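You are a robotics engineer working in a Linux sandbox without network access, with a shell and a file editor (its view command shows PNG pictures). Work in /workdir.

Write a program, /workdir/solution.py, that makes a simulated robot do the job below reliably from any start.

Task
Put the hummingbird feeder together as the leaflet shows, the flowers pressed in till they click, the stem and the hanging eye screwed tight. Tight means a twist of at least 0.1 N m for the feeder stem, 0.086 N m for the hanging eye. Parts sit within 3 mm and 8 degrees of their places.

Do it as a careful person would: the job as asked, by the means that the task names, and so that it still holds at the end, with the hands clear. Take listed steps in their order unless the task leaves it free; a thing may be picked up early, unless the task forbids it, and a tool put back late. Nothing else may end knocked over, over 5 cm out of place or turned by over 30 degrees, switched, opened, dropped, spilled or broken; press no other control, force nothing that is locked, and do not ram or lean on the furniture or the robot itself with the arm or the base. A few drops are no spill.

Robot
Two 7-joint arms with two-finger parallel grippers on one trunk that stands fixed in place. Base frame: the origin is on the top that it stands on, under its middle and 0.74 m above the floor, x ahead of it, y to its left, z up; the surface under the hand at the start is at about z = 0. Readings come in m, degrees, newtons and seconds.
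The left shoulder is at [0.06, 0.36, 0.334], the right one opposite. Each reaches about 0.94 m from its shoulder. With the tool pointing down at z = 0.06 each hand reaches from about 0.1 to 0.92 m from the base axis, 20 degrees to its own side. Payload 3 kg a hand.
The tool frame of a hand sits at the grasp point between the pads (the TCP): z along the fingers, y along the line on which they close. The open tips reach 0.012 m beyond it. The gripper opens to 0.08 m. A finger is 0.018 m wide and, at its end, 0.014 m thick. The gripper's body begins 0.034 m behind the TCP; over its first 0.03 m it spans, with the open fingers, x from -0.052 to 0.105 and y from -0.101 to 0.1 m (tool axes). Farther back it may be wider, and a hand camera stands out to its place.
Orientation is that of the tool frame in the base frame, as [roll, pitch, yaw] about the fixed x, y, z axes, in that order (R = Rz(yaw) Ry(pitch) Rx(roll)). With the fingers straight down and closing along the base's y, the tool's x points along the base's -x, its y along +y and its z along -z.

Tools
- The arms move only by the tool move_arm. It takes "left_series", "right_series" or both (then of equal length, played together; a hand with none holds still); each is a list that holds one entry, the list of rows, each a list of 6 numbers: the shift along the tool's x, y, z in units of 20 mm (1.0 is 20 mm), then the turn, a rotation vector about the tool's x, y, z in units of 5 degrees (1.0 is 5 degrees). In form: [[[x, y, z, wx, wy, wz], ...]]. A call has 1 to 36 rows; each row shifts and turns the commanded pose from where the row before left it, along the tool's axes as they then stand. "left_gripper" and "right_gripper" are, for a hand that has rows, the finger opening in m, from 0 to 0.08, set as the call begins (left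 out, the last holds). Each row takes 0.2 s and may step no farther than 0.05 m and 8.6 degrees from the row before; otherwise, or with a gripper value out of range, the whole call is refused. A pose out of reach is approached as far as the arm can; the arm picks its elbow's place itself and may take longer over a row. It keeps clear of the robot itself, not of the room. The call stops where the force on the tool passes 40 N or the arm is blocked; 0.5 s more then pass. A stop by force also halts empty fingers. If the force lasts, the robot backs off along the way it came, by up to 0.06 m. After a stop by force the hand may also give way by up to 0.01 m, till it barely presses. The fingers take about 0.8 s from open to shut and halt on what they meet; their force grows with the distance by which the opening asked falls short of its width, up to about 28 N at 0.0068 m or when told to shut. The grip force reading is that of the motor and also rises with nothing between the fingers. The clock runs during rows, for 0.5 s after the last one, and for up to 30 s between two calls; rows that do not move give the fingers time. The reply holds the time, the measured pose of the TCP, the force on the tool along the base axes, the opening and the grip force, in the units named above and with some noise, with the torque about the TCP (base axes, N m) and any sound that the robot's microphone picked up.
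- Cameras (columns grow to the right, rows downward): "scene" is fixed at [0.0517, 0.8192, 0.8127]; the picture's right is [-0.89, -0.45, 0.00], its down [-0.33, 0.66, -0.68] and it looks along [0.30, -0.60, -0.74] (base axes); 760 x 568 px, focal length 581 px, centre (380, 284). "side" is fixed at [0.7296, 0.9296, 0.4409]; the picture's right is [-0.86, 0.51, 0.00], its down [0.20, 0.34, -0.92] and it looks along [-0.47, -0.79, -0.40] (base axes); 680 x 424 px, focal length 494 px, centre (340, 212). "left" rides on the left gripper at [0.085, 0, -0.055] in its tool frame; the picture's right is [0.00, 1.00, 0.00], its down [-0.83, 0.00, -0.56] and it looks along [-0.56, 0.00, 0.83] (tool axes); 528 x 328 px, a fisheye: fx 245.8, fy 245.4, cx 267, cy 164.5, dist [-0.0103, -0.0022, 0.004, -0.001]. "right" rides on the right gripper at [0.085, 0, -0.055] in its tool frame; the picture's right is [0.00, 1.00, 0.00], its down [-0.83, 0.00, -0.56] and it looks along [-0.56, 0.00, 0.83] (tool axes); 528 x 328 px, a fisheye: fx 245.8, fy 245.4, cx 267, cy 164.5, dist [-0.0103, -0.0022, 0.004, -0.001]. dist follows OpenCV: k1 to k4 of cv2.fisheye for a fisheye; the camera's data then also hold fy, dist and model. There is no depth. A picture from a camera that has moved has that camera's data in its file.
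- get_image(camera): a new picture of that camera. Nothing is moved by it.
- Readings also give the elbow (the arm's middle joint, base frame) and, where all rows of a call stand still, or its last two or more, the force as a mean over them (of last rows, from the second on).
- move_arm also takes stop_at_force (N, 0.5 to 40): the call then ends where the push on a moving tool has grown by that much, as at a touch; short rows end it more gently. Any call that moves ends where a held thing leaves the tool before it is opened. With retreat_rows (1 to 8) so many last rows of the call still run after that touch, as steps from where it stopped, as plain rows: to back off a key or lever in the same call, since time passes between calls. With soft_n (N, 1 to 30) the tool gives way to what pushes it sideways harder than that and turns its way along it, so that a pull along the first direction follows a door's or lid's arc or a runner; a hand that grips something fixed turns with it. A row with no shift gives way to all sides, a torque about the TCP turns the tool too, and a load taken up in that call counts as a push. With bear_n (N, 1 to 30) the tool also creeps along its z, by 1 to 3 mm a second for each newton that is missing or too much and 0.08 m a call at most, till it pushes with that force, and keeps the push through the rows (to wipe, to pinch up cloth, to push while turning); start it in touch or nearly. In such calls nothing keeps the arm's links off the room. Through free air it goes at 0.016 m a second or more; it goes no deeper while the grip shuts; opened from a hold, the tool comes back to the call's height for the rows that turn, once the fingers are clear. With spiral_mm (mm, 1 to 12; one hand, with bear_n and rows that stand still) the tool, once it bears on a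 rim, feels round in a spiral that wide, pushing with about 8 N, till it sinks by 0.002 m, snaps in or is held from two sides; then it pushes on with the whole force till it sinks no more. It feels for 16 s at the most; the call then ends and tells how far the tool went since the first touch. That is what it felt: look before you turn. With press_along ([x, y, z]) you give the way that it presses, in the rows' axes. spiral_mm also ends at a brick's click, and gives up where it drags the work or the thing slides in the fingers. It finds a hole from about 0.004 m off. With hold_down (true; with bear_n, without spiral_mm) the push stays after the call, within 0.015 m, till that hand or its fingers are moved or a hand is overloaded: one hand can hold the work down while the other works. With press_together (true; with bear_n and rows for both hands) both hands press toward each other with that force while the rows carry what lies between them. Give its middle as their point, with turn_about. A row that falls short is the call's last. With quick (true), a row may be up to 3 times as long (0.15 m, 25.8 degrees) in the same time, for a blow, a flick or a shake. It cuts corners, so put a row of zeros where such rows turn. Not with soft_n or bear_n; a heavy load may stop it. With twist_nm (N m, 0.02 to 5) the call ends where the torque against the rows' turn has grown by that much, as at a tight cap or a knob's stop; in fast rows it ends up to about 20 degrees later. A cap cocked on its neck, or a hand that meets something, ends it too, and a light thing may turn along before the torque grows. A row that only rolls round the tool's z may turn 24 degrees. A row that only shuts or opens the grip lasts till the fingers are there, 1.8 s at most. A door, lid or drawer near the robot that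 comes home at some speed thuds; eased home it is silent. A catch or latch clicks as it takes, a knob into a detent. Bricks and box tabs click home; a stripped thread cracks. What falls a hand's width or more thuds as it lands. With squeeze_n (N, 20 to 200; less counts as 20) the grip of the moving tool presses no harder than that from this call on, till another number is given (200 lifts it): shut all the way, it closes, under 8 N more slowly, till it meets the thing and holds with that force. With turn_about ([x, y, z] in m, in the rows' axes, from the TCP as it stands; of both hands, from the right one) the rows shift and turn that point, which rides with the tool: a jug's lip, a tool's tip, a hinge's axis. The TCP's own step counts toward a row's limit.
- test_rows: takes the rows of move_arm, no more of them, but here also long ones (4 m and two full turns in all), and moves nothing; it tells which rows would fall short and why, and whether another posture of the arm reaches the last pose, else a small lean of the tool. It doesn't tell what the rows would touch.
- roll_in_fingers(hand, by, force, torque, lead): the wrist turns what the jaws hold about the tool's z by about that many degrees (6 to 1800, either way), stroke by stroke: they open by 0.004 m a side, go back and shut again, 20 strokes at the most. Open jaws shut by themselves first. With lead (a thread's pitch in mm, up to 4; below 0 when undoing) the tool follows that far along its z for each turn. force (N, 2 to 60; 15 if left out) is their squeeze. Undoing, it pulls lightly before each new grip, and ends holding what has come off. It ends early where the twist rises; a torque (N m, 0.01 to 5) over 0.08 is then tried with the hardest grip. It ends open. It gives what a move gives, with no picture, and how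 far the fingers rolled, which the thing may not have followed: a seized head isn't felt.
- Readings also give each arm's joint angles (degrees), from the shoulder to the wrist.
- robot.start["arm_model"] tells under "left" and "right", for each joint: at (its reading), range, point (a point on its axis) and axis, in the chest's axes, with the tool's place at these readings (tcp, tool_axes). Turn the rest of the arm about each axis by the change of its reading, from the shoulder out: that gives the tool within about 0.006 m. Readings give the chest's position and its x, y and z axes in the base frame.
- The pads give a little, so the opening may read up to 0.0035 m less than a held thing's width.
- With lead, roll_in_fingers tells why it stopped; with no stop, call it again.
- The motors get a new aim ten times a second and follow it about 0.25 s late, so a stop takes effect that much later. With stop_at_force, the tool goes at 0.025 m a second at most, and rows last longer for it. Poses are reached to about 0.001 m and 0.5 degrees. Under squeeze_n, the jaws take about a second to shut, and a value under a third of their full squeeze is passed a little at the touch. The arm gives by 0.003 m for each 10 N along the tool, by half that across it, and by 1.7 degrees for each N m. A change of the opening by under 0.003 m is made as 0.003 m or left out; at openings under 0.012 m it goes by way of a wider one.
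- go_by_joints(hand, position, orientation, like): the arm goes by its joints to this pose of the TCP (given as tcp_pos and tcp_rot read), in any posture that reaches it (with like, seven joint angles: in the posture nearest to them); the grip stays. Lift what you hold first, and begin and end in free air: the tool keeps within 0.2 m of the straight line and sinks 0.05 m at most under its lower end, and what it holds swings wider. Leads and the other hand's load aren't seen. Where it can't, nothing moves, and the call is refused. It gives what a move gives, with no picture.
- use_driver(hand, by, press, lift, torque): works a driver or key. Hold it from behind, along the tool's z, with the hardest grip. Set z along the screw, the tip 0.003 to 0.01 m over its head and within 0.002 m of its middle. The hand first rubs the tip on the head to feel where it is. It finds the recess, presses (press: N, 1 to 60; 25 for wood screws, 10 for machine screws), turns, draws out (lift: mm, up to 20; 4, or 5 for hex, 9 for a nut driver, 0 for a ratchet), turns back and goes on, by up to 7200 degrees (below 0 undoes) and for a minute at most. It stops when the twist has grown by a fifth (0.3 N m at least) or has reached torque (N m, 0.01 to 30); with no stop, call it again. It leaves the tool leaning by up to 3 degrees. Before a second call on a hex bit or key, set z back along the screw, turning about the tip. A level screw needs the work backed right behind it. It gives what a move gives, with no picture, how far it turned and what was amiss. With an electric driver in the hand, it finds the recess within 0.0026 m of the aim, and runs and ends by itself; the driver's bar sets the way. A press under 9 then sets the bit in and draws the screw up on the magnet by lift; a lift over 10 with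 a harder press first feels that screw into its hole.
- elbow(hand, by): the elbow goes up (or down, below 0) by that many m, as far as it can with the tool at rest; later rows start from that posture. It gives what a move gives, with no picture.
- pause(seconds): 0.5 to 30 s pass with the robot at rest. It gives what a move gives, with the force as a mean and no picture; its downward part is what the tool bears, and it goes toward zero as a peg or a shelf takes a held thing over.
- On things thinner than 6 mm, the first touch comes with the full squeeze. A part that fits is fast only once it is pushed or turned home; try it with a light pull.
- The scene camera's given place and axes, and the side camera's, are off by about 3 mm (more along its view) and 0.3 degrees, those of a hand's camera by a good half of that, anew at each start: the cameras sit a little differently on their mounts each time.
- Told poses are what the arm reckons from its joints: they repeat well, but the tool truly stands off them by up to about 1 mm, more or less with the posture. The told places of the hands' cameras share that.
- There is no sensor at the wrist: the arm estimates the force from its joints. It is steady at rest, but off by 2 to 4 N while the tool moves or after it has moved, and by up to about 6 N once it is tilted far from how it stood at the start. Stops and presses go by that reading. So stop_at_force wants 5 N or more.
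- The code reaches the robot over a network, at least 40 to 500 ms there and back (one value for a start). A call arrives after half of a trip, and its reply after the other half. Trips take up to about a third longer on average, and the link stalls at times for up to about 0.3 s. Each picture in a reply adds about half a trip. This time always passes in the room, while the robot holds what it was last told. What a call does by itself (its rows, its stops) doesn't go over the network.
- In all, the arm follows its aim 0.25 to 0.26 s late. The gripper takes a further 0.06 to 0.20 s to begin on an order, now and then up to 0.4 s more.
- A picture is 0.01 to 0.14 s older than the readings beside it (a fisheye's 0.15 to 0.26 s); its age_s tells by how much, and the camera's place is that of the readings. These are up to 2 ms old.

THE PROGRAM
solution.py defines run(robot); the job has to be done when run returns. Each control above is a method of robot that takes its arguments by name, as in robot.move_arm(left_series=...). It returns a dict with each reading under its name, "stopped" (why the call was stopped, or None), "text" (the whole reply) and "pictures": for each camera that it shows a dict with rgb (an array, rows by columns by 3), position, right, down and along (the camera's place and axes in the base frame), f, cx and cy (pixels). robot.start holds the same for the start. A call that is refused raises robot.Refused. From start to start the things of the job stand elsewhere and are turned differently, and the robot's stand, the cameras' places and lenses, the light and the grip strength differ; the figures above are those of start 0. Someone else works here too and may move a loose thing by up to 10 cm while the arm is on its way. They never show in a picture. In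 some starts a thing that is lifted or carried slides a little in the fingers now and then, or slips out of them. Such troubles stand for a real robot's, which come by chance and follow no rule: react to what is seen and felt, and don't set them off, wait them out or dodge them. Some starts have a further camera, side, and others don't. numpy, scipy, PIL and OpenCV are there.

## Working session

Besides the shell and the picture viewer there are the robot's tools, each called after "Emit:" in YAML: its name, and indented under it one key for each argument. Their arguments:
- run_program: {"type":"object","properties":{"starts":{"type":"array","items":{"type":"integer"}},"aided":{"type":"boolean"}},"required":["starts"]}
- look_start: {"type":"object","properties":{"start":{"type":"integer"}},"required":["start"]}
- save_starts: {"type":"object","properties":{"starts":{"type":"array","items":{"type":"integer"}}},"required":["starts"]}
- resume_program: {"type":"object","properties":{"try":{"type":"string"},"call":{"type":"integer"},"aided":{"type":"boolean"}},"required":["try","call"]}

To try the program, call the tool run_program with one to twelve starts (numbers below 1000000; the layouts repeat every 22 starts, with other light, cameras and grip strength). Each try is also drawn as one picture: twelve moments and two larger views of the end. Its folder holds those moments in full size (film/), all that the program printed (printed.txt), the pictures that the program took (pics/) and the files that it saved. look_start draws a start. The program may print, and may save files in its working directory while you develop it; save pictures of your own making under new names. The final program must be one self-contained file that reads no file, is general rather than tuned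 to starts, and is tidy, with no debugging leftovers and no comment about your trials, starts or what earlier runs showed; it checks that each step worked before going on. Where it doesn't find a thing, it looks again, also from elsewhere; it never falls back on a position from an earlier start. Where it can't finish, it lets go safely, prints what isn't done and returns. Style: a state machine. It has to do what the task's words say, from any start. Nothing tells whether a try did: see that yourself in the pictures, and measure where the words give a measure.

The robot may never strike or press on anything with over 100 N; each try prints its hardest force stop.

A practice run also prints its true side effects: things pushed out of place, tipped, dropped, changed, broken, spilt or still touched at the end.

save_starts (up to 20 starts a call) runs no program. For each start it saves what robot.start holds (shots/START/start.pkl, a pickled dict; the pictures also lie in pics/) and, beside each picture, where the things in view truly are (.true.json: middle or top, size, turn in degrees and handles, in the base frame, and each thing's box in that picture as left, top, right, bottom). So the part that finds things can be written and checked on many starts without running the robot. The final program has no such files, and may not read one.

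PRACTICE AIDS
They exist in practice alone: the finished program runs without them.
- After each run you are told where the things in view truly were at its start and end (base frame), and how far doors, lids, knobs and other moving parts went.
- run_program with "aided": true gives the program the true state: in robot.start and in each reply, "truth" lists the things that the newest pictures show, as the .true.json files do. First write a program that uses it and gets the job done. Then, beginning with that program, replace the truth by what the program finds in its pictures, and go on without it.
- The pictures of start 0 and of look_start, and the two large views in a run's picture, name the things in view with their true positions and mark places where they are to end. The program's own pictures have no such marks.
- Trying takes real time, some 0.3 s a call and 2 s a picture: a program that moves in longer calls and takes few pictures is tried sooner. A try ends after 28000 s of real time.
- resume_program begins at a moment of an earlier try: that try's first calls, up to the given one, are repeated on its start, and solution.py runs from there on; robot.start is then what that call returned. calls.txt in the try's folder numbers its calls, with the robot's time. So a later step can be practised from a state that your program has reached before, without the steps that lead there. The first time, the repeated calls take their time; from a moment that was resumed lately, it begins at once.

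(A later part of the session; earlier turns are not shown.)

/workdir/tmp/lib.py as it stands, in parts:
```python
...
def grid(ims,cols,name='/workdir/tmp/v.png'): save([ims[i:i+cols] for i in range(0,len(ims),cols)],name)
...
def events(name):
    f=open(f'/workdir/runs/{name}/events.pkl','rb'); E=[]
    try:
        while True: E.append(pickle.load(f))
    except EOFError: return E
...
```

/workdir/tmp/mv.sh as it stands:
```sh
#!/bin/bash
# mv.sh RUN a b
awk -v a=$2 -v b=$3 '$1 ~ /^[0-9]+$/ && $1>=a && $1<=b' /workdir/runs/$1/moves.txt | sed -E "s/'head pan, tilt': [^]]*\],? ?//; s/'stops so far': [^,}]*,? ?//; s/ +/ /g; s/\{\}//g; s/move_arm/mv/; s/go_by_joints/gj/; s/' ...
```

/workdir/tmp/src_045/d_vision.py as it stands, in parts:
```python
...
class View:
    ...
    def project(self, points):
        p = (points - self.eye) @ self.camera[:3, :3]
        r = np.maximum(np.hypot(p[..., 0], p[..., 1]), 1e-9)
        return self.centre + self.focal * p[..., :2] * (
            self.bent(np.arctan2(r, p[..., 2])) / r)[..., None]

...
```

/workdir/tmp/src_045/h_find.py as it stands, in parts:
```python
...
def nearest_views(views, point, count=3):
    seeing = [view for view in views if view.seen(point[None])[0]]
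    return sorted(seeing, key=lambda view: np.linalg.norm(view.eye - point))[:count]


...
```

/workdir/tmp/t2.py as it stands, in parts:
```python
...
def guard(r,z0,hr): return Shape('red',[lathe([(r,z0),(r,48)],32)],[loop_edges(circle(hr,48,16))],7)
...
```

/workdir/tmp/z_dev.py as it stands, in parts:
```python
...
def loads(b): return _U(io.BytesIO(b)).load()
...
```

```bash
cd /workdir && sed -n 100,212p src/c_shapes.py; sed -n 95,157p src/f_plan.py; cat tmp/lib.py | head -70
```

```text
        self.colour = "brass" if cue == "yellow" else cue
        self.holes = np.concatenate(holes) if holes else np.zeros((0, 4, 3))
        self.bodies = self.solids + list(hidden)
        self.corners = np.concatenate([s.corners for s in self.bodies])
        self.middle = np.average([s.middle for s in self.solids], axis=0,
                                 weights=[s.volume ** (2 / 3) for s in self.solids])
        self.radius = np.linalg.norm(self.corners - self.middle, axis=1).max()
        self.edges = np.concatenate([s.edges for s in self.solids])
        self.cloud = np.concatenate([s.surface(spacing * MM) for s in self.bodies])

    def entry(self, origin, rays):
        return np.min([s.entry(origin, rays) for s in self.bodies], axis=0)

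    def distance(self, points):
        return np.min([s.distance(points) for s in self.bodies], axis=0)

    def contours(self, eye):
        """What shows from this point: (cue, points, outward directions) of outline and holes."""
        p, t, n0, n1 = np.moveaxis(self.edges, 1, 0)
        rim = np.sum((eye - p) * n0, axis=1) * np.sum((eye - p) * n1, axis=1) < 0
        p, out = p[rim], unit(np.cross(t[rim], p[rim] - eye))
        out *= np.sign(np.sum(out * (n0 + n1)[rim], axis=1))[:, None]
        rays = p + 1.0 * MM * out - eye
        free = np.all([np.isinf(s.entry(eye, rays)) for s in self.solids], axis=0)
        free &= self.entry(eye, rays) > 1
        found = [(self.cue, p[free], out[free])]
        if len(self.holes):
            p, t, side, normal = np.moveaxis(self.holes, 1, 0)
            out = unit(np.cross(t, p - eye))
            out *= np.sign(np.sum(out * side, axis=1))[:, None]
            free = (angle(eye - p, normal) < 68) & (self.entry(eye, p + MM * normal - eye) > 1)
            found.append(("dark", p[free], out[free]))
        return found


QUARTERS = [turn(2, a) for a in (0, 90, 180, 270)]

PERCH_PEG, PERCH_TOP, PERCH_BAR_X, PERCH_BAR_Z = 18.2, 35.8, 30.0, 23.0
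PERCH = Shape("red", [
    Solid(np.concatenate([square(6, 0), square(8.3, 1.8), square(8.3, PERCH_PEG)])),
    box((-6.1, 6.1), (-6.1, 6.1), (PERCH_PEG, PERCH_TOP)),
    box((6, PERCH_BAR_X), (-2.9, 2.9), (PERCH_BAR_Z - 2.9, PERCH_BAR_Z + 2.9)),
    lathe([(2.9, -22), (2.9, 22)], 12, shift(PERCH_BAR_X, 0, PERCH_BAR_Z) @ turn(0, 90))])

FLOWER_PEG, FLOWER_DISC, FLOWER_TOP = 10.5, 13.0, 24.0
PETAL = np.array([(x, s * y, z) for x, y in ((0, 3), (10.2, 6.4), (14.4, 2.6), (15.3, 0.9))
                  for s in (-1, 1) for z in (FLOWER_PEG, FLOWER_DISC)])
FLOWER = Shape("yellow", [
    lathe([(3, 0), (4, 1.5), (4, FLOWER_PEG)], 16),
    lathe([(6.7, FLOWER_DISC), (6.7, FLOWER_TOP - 1), (5.7, FLOWER_TOP)], 16),
    *(Solid(apply(turn(2, a), PETAL)) for a in range(0, 360, 60))],
    [loop_edges(circle(1.8, FLOWER_TOP, 10))])

EYE_NUT, EYE_RING_Z, EYE_RING_RADIUS = 14.5, 25.4, 11.0
RING_PIECE = np.concatenate([apply(turn(1, a), circle(2.1, 0, 8, (EYE_RING_RADIUS, 0)))
                             for a in (-11.25, 11.25)])
EYE = Shape("brass", [
    lathe([(12, 0), (12, EYE_NUT - 0.7), (11.3, EYE_NUT)]),
    *(Solid(apply(shift(z=EYE_RING_Z) @ turn(1, a), RING_PIECE))
      for a in np.arange(-225, 46, 22.5))], [loop_edges(circle(2.7, 0, 14)[::-1], -UP)])

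STEM_NUT, STEM_COLLAR, STEM_ROD, STEM_TOP = 16.4, 72.2, 141.8, 150.0
STEM = Shape("brass", [
    lathe([(13, 0), (13, STEM_NUT - 1), (12, STEM_NUT)]),
    lathe([(5.8, STEM_NUT), (5.8, STEM_COLLAR - 3.3)], 16),
    lathe([(10.7, STEM_COLLAR - 3.3), (10.7, STEM_COLLAR)]),
    lathe([(2.9, STEM_COLLAR), (2.9, STEM_ROD)], 12),
    lathe([(2.5, STEM_ROD), (2.5, STEM_TOP)], 12)])

BEAD_TOP = 18.0
BEAD = Shape("green", [lathe([(8.4, 0), (11.3, 3.5), (12.4, 7), (12.4, 11), (11.3, 14.5),
                              (8.4, BEAD_TOP)])],
             [loop_edges(circle(4.6, BEAD_TOP, 20)), loop_edges(circle(4.6, 0, 20)[::-1], -UP)])

MOAT_RIM, MOAT_TOP = 28.0, 30.0
MOAT = Shape("green", [lathe([(25.2, 0), (26.1, MOAT_RIM)], 36),
                       lathe([(7.8, MOAT_RIM), (7.8, MOAT_TOP)], 16)],
             [loop_edges(circle(23.4, MOAT_RIM, 60)), loop_edges(circle(3.4, MOAT_TOP, 16)),
              loop_edges(circle(7.8, MOAT_TOP, 32)[::-1])], 5)

GUARD_DOME, GUARD_TOP = 28.3, 48.0
GUARD = Shape("red", [lathe([(14.9, GUARD_DOME), (14.9, GUARD_TOP)], 32)],
              [loop_edges(circle(3.5, GUARD_TOP, 16))], 7,
              [lathe([(70, 0), (45, 19), (14, GUARD_DOME - 0.5)], 32)])

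COVER_PLATE, COVER_TOP, PORT_RADIUS = 6.1, 22.0, 53.0
COVER = Shape("red", [
    lathe([(76.3, 0), (76.3, COVER_PLATE)], 64), lathe([(17, COVER_PLATE), (17, COVER_TOP)], 32)],
    [loop_edges(square(16.9, COVER_TOP)),
     *(loop_edges(apply(Q, circle(4.45, COVER_PLATE, 16, (PORT_RADIUS, 0)))) for Q in QUARTERS)], 7)

SOCKET_RADIUS, SOCKET_TOP, BASIN_RIM, POST_TOP, STUD_TOP = 90.1, 28.0, 33.8, 56.0, 64.0
STUD = Shape("brass", [lathe([(2.5, POST_TOP), (2.5, STUD_TOP)], 12)])
BASIN = Shape("pale", [
    lathe([(63, 0), (75.1, BASIN_RIM)], 64),
    *(box((SOCKET_RADIUS - 9, SOCKET_RADIUS + 9), (-9, 9), (0, SOCKET_TOP), Q) for Q in QUARTERS),
    *(box((60, SOCKET_RADIUS - 9), (-3.2, 3.2), (2, SOCKET_TOP - 2), Q) for Q in QUARTERS)],
    [loop_edges(apply(Q, square(8.8, SOCKET_TOP, (SOCKET_RADIUS, 0)))) for Q in QUARTERS], 6,
    [box((-8, 8), (-8, 8), (BASIN_RIM, POST_TOP)), *STUD.solids])

PERCH_SEATS = [Q @ shift(SOCKET_RADIUS, 0, SOCKET_TOP - PERCH_PEG) for Q in QUARTERS]
COVER_AND_PERCHES = Shape("red", [
    Solid(apply(T, solid.corners / MM))
    for T, solids in [(shift(z=BASIN_RIM), COVER.solids), *product(PERCH_SEATS, [PERCH.solids[1:]])]
    for solid in solids], spacing=20)

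BLOCK_TOP = 26.0
SOCKET_FLOOR = 6.0
BLOCK = Shape("green", [box((-100, 100), (-140, 140), (0, BLOCK_TOP))], spacing=12)

LEAFLET_DEPTH = 193.0
LEAFLET = Shape("pale", [Solid([(x, y, z) for y in (-210, 210) for x, z in (
    (0, 0), (0, 4), (150, 265), (155, 265), (LEAFLET_DEPTH, 0))])], spacing=30)
                      JOINT_RANGE[:, 0] + 10, JOINT_RANGE[:, 1] - 10)
        branch = min(trees[side], key=lambda path: np.linalg.norm(path[-1] - aim))
        aim = branch[-1] + (aim - branch[-1]) * min(1, 40 / np.abs(aim - branch[-1]).max())
        if elbow_is_up(aim) and aim[5] > 0 and free(branch[-1], aim):
            trees[side].append(branch + [aim])
            other = min(trees[1 - side], key=lambda path: np.linalg.norm(path[-1] - aim))
            if free(aim, other[-1]):
                way = (branch + [aim] + other[::-1])[::1 - 2 * side]
    if not way:
        return None
    route, at = [], 0
    while at < len(way) - 1:
        at = next((k for k in range(len(way) - 1, at + 1, -1) if free(way[at], way[k])), at + 1)
        route.append(way[at])
    return route


def short_legs(hand, start, goal):
    """Cuts a move of the joints into legs on which the tool strays little from a straight line."""
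    points = tool_pose(hand, np.linspace(start, goal, 11))[:, :3, 3]
    stray = np.linalg.norm(points - np.linspace(points[0], points[-1], 11), axis=1).max()
    if stray < 0.12 and min(points[0, 2], points[-1, 2]) - points[:, 2].min() < 0.03:
        return [goal]
    middle = (start + goal) / 2
    return short_legs(hand, start, middle) + short_legs(hand, middle, goal)


def viewing_pose(point, distance, yaw, slant):
    """The tool pose whose camera sees the point from that far, on a line that leans from the
    vertical by slant and runs along yaw. The tool stays nearer to upright than that line."""
    off_centre = np.clip(0.5 * (slant - CAMERA_SLANT), -14, 14)
    R = turn(2, yaw) @ turn(1, CAMERA_SLANT + off_centre - slant) @ DOWN
    line = (turn(2, yaw) @ turn(1, -slant))[:3, 2]
    return moved(R, point + distance * line - apply(R, CAMERA_MOUNT[:3, 3]))


def likeness(eye, point, views):
    """A cost for looking at the point from nearly the same side as one of these views does."""
    return sum(0.05 * max(35 - angle(eye - point, view.eye - point), 0) for view in views)


def find_view(space, now, point, choices, screens, penalty=None, extra_cost=None):
    """A posture from which the camera sees the point past the screens (shape, pose). The choices
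    are (distance, slant, cost); penalty rates the camera's place."""
    options = []
    for distance, slant, cost in choices:
        for yaw in range(0, 360, 20):
            T = viewing_pose(point, distance, yaw, slant)
            eye = apply(T, CAMERA_MOUNT[:3, 3])
            options.append((cost + (penalty(eye) if penalty else 0), T, eye))
    best = None
    for cost, T, eye in sorted(options, key=lambda option: option[0]):
        if np.isinf(cost) or (best and cost + 0.3 > best.cost):
            break
        sight = as_balls(np.linspace(eye, point + 0.012 * unit(eye - point), 50), 0.0)
        clear = min(shape_gap(sight, FIXTURES + screens), ball_gap(sight, space.other_arm))
        if clear < 0 or space.room_gap(carried(T, PALM_BALLS)) < TRAVEL_GAP:
            continue
        cost += 60 * max(0.012 - clear, 0)
        reach = find_reach(space, now, T, [], WIDE_OPEN, None, extra_cost, least=0.015)
        if reach and (best is None or reach.cost + cost < best.cost):
            best = Reach(reach.joints, reach.cost + cost)
    return best
import glob,pickle,time,sys,json
for _f in sorted(glob.glob('/workdir/src/[a-y]_*.py')): exec(compile(open(_f).read(),_f,'exec'))
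from PIL import Image
np.set_printoptions(precision=3,suppress=True,linewidth=200)
def save(rows,name='/workdir/tmp/v.png'):
    R=[]
    for r in rows:
        h=max(i.shape[0] for i in r); R.append(np.hstack([np.pad(i,((0,h-i.shape[0]),(0,2),(0,0))) for i in r]))
    w=max(r.shape[1] for r in R)
    Image.fromarray(np.vstack([np.pad(r,((0,2),(0,w-r.shape[1]),(0,0))) for r in R])).save(name)
def grid(ims,cols,name='/workdir/tmp/v.png'): save([ims[i:i+cols] for i in range(0,len(ims),cols)],name)
def overlay(view,shape,T,size=300,half=None,blockers=(),text='',cue=None):
    rows=contour_rows(shape,T,view,blockers,2)
    c=view.project(apply(T,shape.middle))
    uv=view.project(rows[:,:3])
    if half is None: half=max(np.abs(uv-c).max()+6,12) if len(uv) else 60
    s=size/(2*half); M=np.array([[s,0,size/2-s*c[0]],[0,s,size/2-s*c[1]]])
    src=(255*(view.rgb/255)**0.8) if cue is None else np.dstack([view.cue(cue)*255]*3)
    im=cv2.warpAffine(src.astype(np.uint8),M,(size,size),flags=cv2.INTER_CUBIC)
    for p,r in zip(uv,rows):
        q=(M@[*p,1]*16).round().astype(int)
        cv2.circle(im,tuple(q),14,(0,255,0) if r[7]>0.3 and abs(r[6])<1 else (0,80,255),-1,cv2.LINE_AA,4)
    cv2.putText(im,text,(2,12),0,0.42,(255,255,255),1)
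    return im
def start(n): return pickle.load(open(f'/workdir/shots/{n}/start.pkl','rb'))
def data(name): 
    D=pickle.load(open(f'/workdir/runs/{name}/shots.pkl','rb')); return D

def mkview(s):
    h=s['hand'];o=HANDS[h=='left'];T=s['pose'][h]
    bl=[(PALM_BODY,T)]+[(FINGER_SHADOW,T@F) for F in finger_poses(s['gap'][h])]+hand_shapes(s['pose'][o],s['gap'][o])+FIXTURES
    return View(s['pic'],T@s['mount'],bl,np.concatenate([robot_balls(k,s['q'][k],0.08)[0] for k in HANDS]))
exec(open('/workdir/tmp/z_dev.py').read())
def events(name):
    f=open(f'/workdir/runs/{name}/events.pkl','rb'); E=[]
    try:
        while True: E.append(pickle.load(f))
    except EOFError: return E
def state(name,n,tag='state'):
    return loads(next(b for k,t,b in events(name) if k==n and tag in t and t.startswith('state')))
def showfits(name,calls,size=220,cols=6):
    ims=[]
    for k,t,b in events(name):
        if t=='fit' and k in calls:
            fits,views,bl=loads(b)
            for f in fits:
                for v in views[:2]: ims.append(overlay(v,f.shape,f.T,size,blockers=list(bl)+[(o.shape,o.T) for o in fits if o is not f],text=str(k)))
    grid(ims,cols)
exec(open('/workdir/tmp/fake.py').read())
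def survey_views(name):
    """the views of the first survey, rebuilt from the saved pictures"""
    E=events(name); return loads(next(b for k,t,b in E if t=='survey'))
def pic_view(name,file,job):
    def cam(f):
        j=json.load(open(f'/workdir/runs/{name}/pics/{f}.json')); return j,pose(j['position'],np.array([j['right'],j['down'],j['along']]).T)
    h=file.split('_')[1]; first=state(name,0); j0,C0=cam('000_'+h); j,C=cam(file)
    T=C@inv(C0)@first.arms.tool(h); T=pose(T[:3,3],Rotation.from_matrix(T[:3,:3]).as_matrix())
    j['rgb']=np.array(Image.open(f'/workdir/runs/{name}/pics/{file}.png').convert('RGB'))
    return View(j,T@job.arms.mount[h],[(PALM_BODY,T),*FIXTURES,*((FINGER_SHADOW,T@F) for F in finger_poses(0.08))])
def hand_pics(name): return [f[:-4] for f in sorted(os.listdir(f'/workdir/runs/{name}/pics')) if f.endswith(('left.png','right.png')) and not f.startswith('000')]
```

```bash
cd /workdir && f(){ grep -v "  fit" runs/046_start$1/log.txt | awk -F'[][ ]' -v a=$2 -v b=$3 '$2>=a && $2<=b' | cut -c1-${4:-190}; }; echo 400; f 400 155 260 230; echo 403; f 403 330 412 150
```

```text
400
[155 268s] DROP perch [0.35 0.17 0.27] tilt 17
[159 274s] LANDED [([0.339, 0.098, 0.028], 2), ([0.376, -0.284, 0.009], 36), ([0.323, 0.199, 0.018], 90), ([0.444, 0.2, 0.028], 3)]
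[159 274s] ALIGN SETBACK the perch has left the fingers 
[163 281s] RECOVER -> SURVEY  cpu 0
[187 319s]   survey [(' cover', 115, 521), (' guard', 404, 436), ('r stem', 408, -69), ('perch', 377, -287), ('perch', 312, 205), ('flower', 413, 58), ('flower', 482, -110), ('flower', 195, -190), ('flower', 296, 54), ('flower', 4
[187 319s] SURVEY -> CHOOSE  cpu 8
[187 319s] CHOOSE -> INSPECT  cpu 0
[188 330s] INSPECT SETBACK the left arm has no way for its next move 
[188 330s] INSPECT SETBACK the left arm has no way for its next move 
[188 330s] RECOVER -> SURVEY  cpu 0
[210 361s]   survey [(' cover', 114, 520), (' guard', 404, 437), ('r stem', 408, -68), ('perch', 377, -284), ('perch', 314, 207), ('flower', 413, 58), ('flower', 482, -110), ('flower', 197, -190), ('flower', 296, 54), ('flower', 4
[210 361s] SURVEY -> CHOOSE  cpu 8
[210 361s] CHOOSE -> INSPECT  cpu 0
[216 382s] INSPECT -> FETCH ('perch', array([ 0.38, -0.28,  0.01]), 'tilt 36') cpu 2
[231 408s] FETCH -> ALIGN left cpu 1
[247 434s] ALIGN -> INSERT  cpu 2
[248 437s] INSERT -> RELEASE  cpu 0
[251 441s] RELEASE -> CHECK  cpu 0
[254 442s] CHECK -> CHOOSE  cpu 0
[254 442s] CHOOSE -> INSPECT  cpu 0
[257 452s] INSPECT SETBACK the left arm has no way for its next move 
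403
[338 616s] ALIGN -> INSERT  cpu 3
[357 648s] INSERT -> RELEASE  cpu 1
[360 652s] RELEASE -> CHECK  cpu 0
[363 654s] CHECK -> CHOOSE  cpu 0
[363 654s] CHOOSE -> REVIEW  cpu 0
[375 678s] REVIEW -> SURVEY  cpu 0
[398 717s]   survey [(' cover', 293, 369), (' guard', 478, 400), ('r stem', 445, -137), ('perch', 297, 120), ('flower', 435, -15), ('flower', 194, -20
[398 717s] SURVEY -> CHOOSE  cpu 8
[398 717s] CHOOSE -> REVIEW  cpu 0
[410 746s] REVIEW -> CHOOSE  cpu 0
[410 746s] CHOOSE -> INSPECT  cpu 0
[410 746s] INSPECT SETBACK the left arm has no way for its next move 
[410 746s] INSPECT SETBACK the left arm has no way for its next move 
```

```bash
cd /workdir && f(){ grep -v "  fit" runs/046_start$1/log.txt | awk -F'[][ ]' -v a=$2 -v b=$3 '$2>=a && $2<=b' | cut -c1-${4:-190}; }; f 403 0 338 110 | grep -v "CHOOSE ->\|RECOVER\|RELEASE ->"; tmp/mv.sh 046_start403 330 362 130 | grep -v pause
```

```text
[24 39s]   survey [(' cover', 293, 368), (' guard', 478, 400), ('r stem', 445, -136), ('perch', 152, 46), ('pe
[24 39s] SURVEY -> CHOOSE  cpu 8
[30 58s] INSPECT -> FETCH ('perch', array([0.49, 0.12, 0.01]), 'tilt 36') cpu 1
[41 75s] FETCH -> ALIGN right cpu 1
[42 78s] DROP perch [0.47 0.14 0.08] tilt 31
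[46 83s] LANDED [([0.153, 0.049, 0.009], 36), ([0.404, 0.032, 0.014], 157), ([0.205, -0.298, 0.009], 36), ([0.
[46 83s] ALIGN SETBACK the perch has left the fingers 
[74 130s]   survey [(' cover', 293, 369), (' guard', 478, 400), ('r stem', 445, -138), ('perch', 151, 45), ('p
[74 130s] SURVEY -> CHOOSE  cpu 8
[80 148s] INSPECT -> FETCH ('perch', array([0.4 , 0.04, 0.01]), 'tilt 16') cpu 3
[91 166s] FETCH -> ALIGN right cpu 0
[104 188s] ALIGN -> INSERT  cpu 2
[105 190s] INSERT -> RELEASE  cpu 0
[111 196s] CHECK -> INSPECT  cpu 0
[119 214s] INSPECT -> FETCH ('perch', array([0.33, 0.03, 0.02]), 'tilt 122') cpu 1
[125 229s] FETCH SETBACK the fingers missed the perch 
[154 278s]   survey [(' cover', 293, 368), (' guard', 478, 400), ('r stem', 444, -136), ('perch', 152, 47), ('
[154 278s] SURVEY -> CHOOSE  cpu 8
[160 297s] INSPECT -> FETCH ('perch', array([0.15, 0.05, 0.01]), 'tilt 35') cpu 2
[171 316s] FETCH -> ALIGN right cpu 1
[183 336s] ALIGN -> INSERT  cpu 1
[184 339s] INSERT -> RELEASE  cpu 0
[190 345s] CHECK -> CHOOSE  cpu 0
[200 370s] INSPECT -> FETCH ('perch', array([ 0.15, -0.09,  0.01]), 'tilt 35') cpu 2
[212 390s] FETCH -> ALIGN left cpu 1
[226 413s] ALIGN -> INSERT  cpu 1
[227 416s] INSERT -> RELEASE  cpu 0
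[233 422s] CHECK -> CHOOSE  cpu 0
[244 447s] INSPECT -> FETCH ('perch', array([ 0.2 , -0.3 ,  0.01]), 'tilt 35') cpu 4
[256 468s] FETCH -> ALIGN left cpu 1
[270 493s] ALIGN -> INSERT  cpu 2
[271 496s] INSERT -> RELEASE  cpu 0
[277 502s] CHECK -> CHOOSE  cpu 0
[286 521s] INSPECT -> FETCH ('perch', array([0.34, 0.02, 0.01]), 'tilt 35') cpu 1
[296 545s] FETCH -> PUT_DOWN left cpu 4
[303 555s] PUT_DOWN -> INSPECT  cpu 0
[309 564s] INSPECT -> FETCH ('perch', array([ 0.2 , -0.05,  0.01]), 'tilt 35') cpu 1
[324 592s] FETCH -> ALIGN right cpu 1
[338 616s] ALIGN -> INSERT  cpu 3
330 mv right  [323.6 240. 99.8] F [ 0.7 -0.6 0.9] M [0.11 0.08 0.09] gap 12.4 30.2 
334 mv right  [325.2 249.4 72.5] F [ 1. -0.6 0.3] M [ 0.04 0.01 -0.03] gap 12.4 30.1 
338 mv right  [324.8 247.1 67.5] F [0.2 0.3 0.1] M [ 0.07 0.05 -0.16] gap 12.4 30.0 
339 mv right {stop_at_force: 10} [325.1 247.7 60.4] F [ 1.2 -0.5 1.5] M [ 0.21 0.1 -0.05] gap 12.4 29.8 stopped in row 5 (right ha
340 mv right  [324.3 245.9 67. ] F [1.6 0.1 0.2] M [ 0.08 0.11 -0.03] gap 12.4 30.3 
341 mv right {stop_at_force: 10} [325.4 246.6 60.3] F [ 0.6 -0.6 1. ] M [ 0.2 -0.06 -0.01] gap 12.4 29.5 stopped in row 5 (right h
342 mv right  [324. 249.1 66.6] F [ 0.2 -2. 0.6] M [ 0.45 -0.08 -0.13] gap 12.4 29.8 
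343 mv right {stop_at_force: 10} [324.6 249.3 60.4] F [ 1.2 -0.8 1. ] M [ 0.25 -0.11 -0.07] gap 12.4 30.1 stopped in row 5 (right 
344 mv right  [326.2 246.8 66.3] F [ 0.5 -0.8 0.3] M [ 0.19 -0.05 -0.1 ] gap 12.4 30.5 
345 mv right {stop_at_force: 10} [325.9 247.1 60.3] F [ 1.9 -0.2 0.9] M [0.23 0.14 0.08] gap 12.4 29.9 stopped in row 5 (right han
346 mv right  [323.9 247. 66.9] F [ 0.4 -0.4 -0.5] M [ 0.14 -0.05 0.02] gap 12.4 29.9 
347 mv right {stop_at_force: 10} [323.9 247.2 60.2] F [2.1 0.2 0.9] M [0.13 0.06 0.26] gap 12.4 30.3 stopped in row 5 (right hand)
348 mv right  [325.6 247.8 67.4] F [ 0.2 -1. -0.5] M [ 0.19 -0.18 0.08] gap 12.4 29.2 
349 mv right {stop_at_force: 10} [325.6 248.5 60.3] F [0.7 0.1 0.6] M [0.15 0. 0.21] gap 12.4 30.1 stopped in row 5 (right hand): 
350 mv right  [324.2 247.4 66.4] F [ 1.6 0.5 -1.2] M [ 0.05 -0.02 0.1 ] gap 12.4 30.1 
354 mv right  [324.5 247.4 66.5] F [ 2. 0.7 -0.7] M [-0.02 0.04 0.09] gap 12.4 30.0 
355 mv right {stop_at_force: 10} [323.9 249.1 60.2] F [ 0.8 -1.2 1.3] M [ 0.17 -0.06 -0.02] gap 12.4 30.1 stopped in row 5 (right 
356 mv right  [325. 244. 66.7] F [0.8 0.3 1. ] M [ 0.03 0.07 -0.11] gap 12.4 29.9 
357 mv right {stop_at_force: 10} [325.2 244.3 42.2] F [0.5 0. 2.4] M [-0.04 -0.06 0.1 ] gap 12.4 29.9 
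358 mv right {right_gripper: 0.0214} [325.2 244.4 41.4] F [1.4 0.4 0.5] M [-0.08 0.06 0.1 ] gap 21.2 0.1 
359 mv right  [324.9 236.8 85.8] F [ 0.9 -0.2 -0.7] M [0.18 0.28 0.05] gap 21.2 0.0 
360 mv right {right_gripper: 0.08} [325.2 237.1 106.1] F [0.6 0.1 0. ] M [ 0. 0.03 -0.09] gap 80.0 0.0 
```

```bash
cd /workdir && export OMP_NUM_THREADS=1 OPENBLAS_NUM_THREADS=1
cat > tmp/t73.py <<'E'
exec(open('tmp/lib.py').read())
ims=[]
for name,n,p in (('046_start400',187,(0.34,0.2,0.02)),('046_start401',1300,(0.39,0.135,0.03)),('046_start404',400,(0.27,0,0.02)),('046_start409',880,(0.25,0.02,0.05))):
    views=loads(next(b for k,t,b in events(name) if t=='survey' and k>=n))
    for v in nearest_views(views,np.array(p),3):
        c=v.project(np.array(p)); half=0.15*246/np.linalg.norm(v.eye-p); size=330
        s=size/(2*half); M=np.array([[s,0,size/2-s*c[0]],[0,s,size/2-s*c[1]]])
        ims.append(cv2.warpAffine(v.rgb.astype(np.uint8),M,(size,size),flags=cv2.INTER_CUBIC))
grid(ims,6)
E
python tmp/t73.py; sed -n 1,99p src/c_shapes.py | grep -n "def \|class \|\"\"\"" ; sed -n 55,100p src/d_vision.py
```

```text
7:class Solid:
8:    """A convex body: its corners, its face planes and points along its edges."""
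10:    def __init__(self, corners_mm):
30:    def entry(self, origin, rays):
31:        """How far along each ray (1 is its end) it enters the solid; inf where it misses."""
39:    def distance(self, points):
40:        """Distance from the solid, never too large; negative inside."""
43:    def surface(self, spacing):
53:def thinned(points, spacing):
58:def placed(corners, at):
62:def box(x, y, z, at=None):
66:def circle(radius, z=0.0, sides=24, centre=(0, 0)):
72:def square(side, z, centre=(0, 0)):
77:def lathe(profile, sides=24, at=None):
78:    """A convex solid of revolution from (radius, z) pairs."""
82:def loop_edges(corners_mm, normal=UP, closed=True):
83:    """Points along a polygon that runs anticlockwise round the normal, with their tangent,
84:    outward direction and that normal."""
95:class Shape:
96:    """A rigid thing of one colour cue; holes are dark patches on its faces."""
98:    def __init__(self, cue, solids, holes=(), spacing=3.0, hidden=()):
    def inside(self, uv, border=3):
        ok = np.all((uv > border) & (uv < self.size - 1 - border), axis=-1)
        return ok & (np.linalg.norm((uv - self.centre) / self.focal, axis=-1) < 1.04)

    def unblocked(self, points, blockers=()):
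        """Which of the points the robot and these (shape, pose) pairs leave in sight."""
        blockers = self.blockers + list(blockers)
        bounds = [(*apply(T, shape.middle), shape.radius) for shape, T in blockers]
        balls = np.concatenate([np.reshape(bounds, (-1, 4)), self.balls])
        rays, centres = points - self.eye, balls[:, :3] - self.eye
        lengths, dots = np.sum(rays ** 2, axis=1), centres @ rays.T
        t = np.clip(dots / lengths, 0, 1)
        clearances = np.sum(centres ** 2, axis=1) - balls[:, 3] ** 2
        met = clearances[:, None] < t * (2 * dots - t * lengths)
        free = ~met[len(blockers):].any(axis=0)
        for (shape, T), near in zip(blockers, met):
            near = near & free
            if near.any():
                free[near] = shape.entry(apply(inv(T), self.eye), rays[near] @ T[:3, :3]) > 1
        return free

    def seen(self, points, blockers=()):
        seen = self.inside(self.project(points))
        seen[seen] = self.unblocked(points[seen], blockers)
        return seen

    def open_to_table(self, blockers=()):
        """A picture that is 1 where the sight down to the table is free, else 0."""
        grid = np.stack(np.meshgrid(*(np.arange(1, n, 3.0) for n in self.size)), axis=-1)
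        free = self.seen(self.on_level(grid.reshape(-1, 2), MM), blockers).reshape(grid.shape[:2])
        free = cv2.erode(free.astype(np.float32), np.ones((3, 3)))
        return cv2.resize(free, tuple(self.size), interpolation=cv2.INTER_NEAREST)

    def shifted(self, by):
        view = copy.copy(self)
        view.camera = moved(self.camera, by)
        return view

    def cue(self, name):
        """How much each pixel looks like this colour, from 0 to 1."""
        if not self.cues:
            self.cues.update(colour_cues(self.rgb))
        return self.cues[name]


def colour_cues(rgb):
```

View /workdir/tmp/v.png

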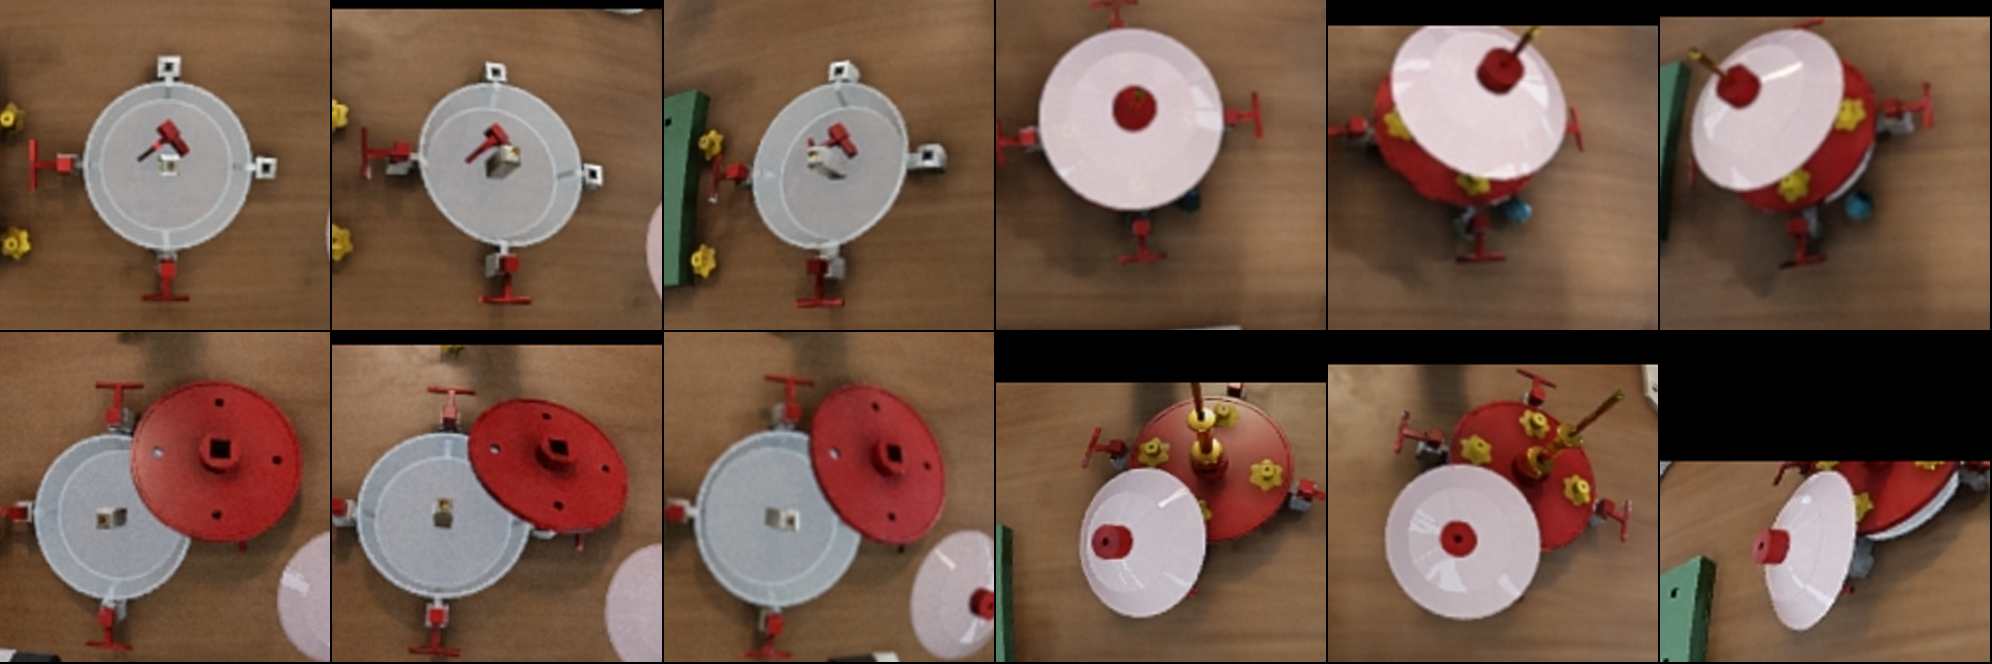

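```bash
cd /workdir && sed -n 7,80p src/c_shapes.py; grep -n "def shape_gap" -A22 src/e_room.py; grep -n "class Space" -A50 src/e_room.py; sed -n 100,125p src/d_vision.py
```

```text
class Solid:
    """A convex body: its corners, its face planes and points along its edges."""

    def __init__(self, corners_mm):
        self.corners = np.asarray(corners_mm, float) * MM
        self.middle = self.corners.mean(axis=0)
        hull = ConvexHull(self.corners)
        self.volume = hull.volume
        self.triangles = self.corners[hull.simplices]
        self.planes = np.unique(hull.equations.round(7), axis=0)
        spacing = max(1.2 * MM, np.ptp(self.corners, axis=0).max() / 60)
        rows = []
        for face, (triangle, neighbours) in enumerate(zip(hull.simplices, hull.neighbors)):
            for k, other in enumerate(neighbours):
                n0, n1 = hull.equations[face, :3], hull.equations[other, :3]
                if other < face or n0 @ n1 > 0.9999:
                    continue
                a, b = self.corners[np.delete(triangle, k)]
                count = max(1, round(np.linalg.norm(b - a) / spacing))
                rows += [(a + (b - a) * (i + 0.5) / count, unit(b - a), n0, n1)
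                         for i in range(count)]
        self.edges = np.array(rows)

    def entry(self, origin, rays):
        """How far along each ray (1 is its end) it enters the solid; inf where it misses."""
        slope = rays @ self.planes[:, :3].T
        slope[np.abs(slope) < 1e-12] = 1e-12
        t = -(self.planes[:, :3] @ origin + self.planes[:, 3]) / slope
        enter = np.where(slope < 0, t, -np.inf).max(axis=1)
        leave = np.where(slope > 0, t, np.inf).min(axis=1)
        return np.where((enter < leave) & (leave > 0), enter, np.inf)

    def distance(self, points):
        """Distance from the solid, never too large; negative inside."""
        return (points @ self.planes[:, :3].T + self.planes[:, 3]).max(axis=-1)

    def surface(self, spacing):
        points = [self.corners]
        for a, b, c in self.triangles:
            n = int(max(np.linalg.norm(b - a), np.linalg.norm(c - a), np.linalg.norm(c - b))
                    / (0.5 * spacing)) + 1
            i, j = np.triu_indices(n + 1)
            points.append(a + np.outer(i / n, b - a) + np.outer((j - i) / n, c - a))
        return thinned(np.concatenate(points), 0.75 * spacing)


def thinned(points, spacing):
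    _, first = np.unique(np.floor(points / spacing).astype(int), axis=0, return_index=True)
    return points[np.sort(first)]


def placed(corners, at):
    return corners if at is None else apply(at, corners)


def box(x, y, z, at=None):
    return Solid(placed(np.array([(a, b, c) for a in x for b in y for c in z], float), at))


def circle(radius, z=0.0, sides=24, centre=(0, 0)):
    a = np.arange(sides) * 2 * np.pi / sides
    r = radius * 2 / (1 + np.cos(np.pi / sides))
    return np.stack([centre[0] + r * np.cos(a), centre[1] + r * np.sin(a), np.full(sides, z)], 1)


def square(side, z, centre=(0, 0)):
    return np.array([(centre[0] + a * side / 2, centre[1] + b * side / 2, z)
                     for a, b in ((1, 1), (-1, 1), (-1, -1), (1, -1))])


def lathe(profile, sides=24, at=None):
    """A convex solid of revolution from (radius, z) pairs."""
    return Solid(placed(np.concatenate([circle(r, z, sides) for r, z in profile]), at))

102:def shape_gap(balls, obstacles):
103-    """The least gap between the balls and any of the (shape, pose) pairs, up to the horizon."""
104-    centres, radii = balls[..., :3].reshape(-1, 3), balls[..., 3].reshape(-1)
105-    gap = np.full(len(radii), HORIZON)
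106-    low, high = centres.min(axis=0), centres.max(axis=0)
107-    reach = HORIZON + radii.max()
108-    for shape, T in obstacles:
109-        corners = apply(T, shape.corners)
110-        start, end = corners.min(axis=0) - reach, corners.max(axis=0) + reach
111-        if (start < high).all() and (end > low).all():
112-            near = np.flatnonzero(((centres > start) & (centres < end)).all(axis=1))
113-            if len(near):
114-                gap[near] = np.minimum(
115-                    gap[near], shape.distance(apply(inv(T), centres[near])) - radii[near])
116-    return gap.reshape(balls.shape[:-1]).min(axis=-1)
117-
118-
119-def shoulder_gap(T):
120-    """How much nearer to a shoulder's axis the robot would let the tool come."""
121-    x, y, z, radius = np.moveaxis(carried(T, GUARDED_BALLS), -1, 0)
122-    offsets = [x - SHOULDER[0], np.abs(y) + SHOULDER[1], np.maximum(z - 0.25, 0)]
123-    return (np.linalg.norm(offsets, axis=0) - radius).min(axis=-1) - SHOULDER_BERTH
124-
132:class Space:
133-    """The obstacles that one arm has to keep clear of."""
134-
135-    def __init__(self, hand, obstacles, wall, other_arm, other_hand):
136-        self.hand, self.obstacles, self.wall = hand, list(obstacles), wall
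137-        self.other_arm, self.other_hand = other_arm, list(other_hand)
138-
139-    def room_gap(self, balls, more=()):
140-        level = np.minimum(balls[..., 2], self.wall - balls[..., 0]) - balls[..., 3]
141-        return np.minimum(level.min(axis=-1),
142-                          shape_gap(balls, FIXTURES + self.obstacles + self.other_hand + list(more)))
143-
144-    def hand_gap(self, poses, opening, more=()):
145-        """The space round the hand itself, to about a millimetre."""
146-        return self.room_gap(carried(np.asarray(poses), hand_skin(opening)), more)
147-
148-    def arm_gap(self, joints, opening, load=None, whole=True):
149-        """The space round the arm, roughly; unless whole, the hand may come close to things."""
150-        arm, hand = robot_balls(self.hand, joints, opening, load)
151-        moving, forearm = arm[..., BALL_LINK >= 2, :], arm[..., BALL_LINK >= 4, :]
152-        both = np.concatenate([moving, hand], axis=-2)
153-        gaps = [self.room_gap(both) if whole else self.room_gap(moving) - 0.01,
154-                ball_gap(both, self.other_arm) - 0.01,
155-                ball_gap(hand, arm[..., BALL_LINK <= 4, :]),
156-                ball_gap(forearm, arm[..., BALL_LINK <= 1, :]) + 0.008,
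157-                shoulder_gap(tool_pose(self.hand, joints)) + 0.004]
158-        if load:
159-            gaps.append(sleeve_gap(hand[..., len(PALM_BALLS) + 2 * len(FINGER_BALLS):, :]) + 0.004)
160-        return np.min(gaps, axis=0)
161-
162-    def crowding(self, joints):
163-        """A cost for postures that bring the arm near the other one."""
164-        arm, hand = robot_balls(self.hand, joints, WIDE_OPEN)
165-        return 12 * np.maximum(0.12 - ball_gap(np.concatenate([arm, hand], axis=-2),
166-                                               self.other_arm), 0)
def colour_cues(rgb):
    """The colour cast is taken from the wooden top, whose shades lie along warm = amber.
    Colours fade in glare, so less of them counts there."""
    r, g, b = np.moveaxis(np.log(cv2.GaussianBlur(rgb, (0, 0), 0.7) + 10), 2, 0)
    warm, amber = r - g, g - b
    wood = (warm > 0.15) & (warm < 0.6) & (amber > 0.1) & (amber < 0.6) & (g > 3.9)
    cast = np.median((warm - amber)[wood]) if wood.mean() > 0.05 else 0.0
    lean = warm - amber - cast
    level = np.percentile(warm[wood] + amber[wood], 70) / 2 if wood.mean() > 0.05 else 0.32
    white = max(np.percentile(g, 99.9), 5.47)
    glare = ramp(g, white - 0.25, white - 0.02)
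    yellow = (-lean - cast * glare) / (1 - 0.72 * glare)
    not_green = ramp(warm + 0.07 * glare, -0.07, 0.07)
    cues = {
        "red": ramp(lean / (1 - 0.4 * ramp(r, white - 0.18, white)), 0.2, 0.6) * ramp(warm, 0.2, 0.4),
        "yellow": ramp(yellow, 0.2, 0.5) * not_green,
        "brass": np.maximum(ramp(yellow, 0.15, 0.4), ramp(amber - level, 0.12, 0.32)) * not_green,
        "green": ramp(np.clip(level + cast / 2, 0.2, 0.36) - warm, 0.32, 0.55),
        "pale": ramp(level - (np.abs(warm) + np.abs(amber)) / 2, 0.2 * level, 0.6 * level)
        * ramp(g, 3.8, 4.3),
        "wood": ramp(-np.abs(lean), -0.25, -0.15) * ramp(warm + amber, 0.7 * level, 1.2 * level),
        "dark": -1.4 * np.maximum(np.maximum(r, g), b)}
    return {name: image.astype(np.float32) for name, image in cues.items()}


def measure_edges(view, cue, points, outward, reach):
```

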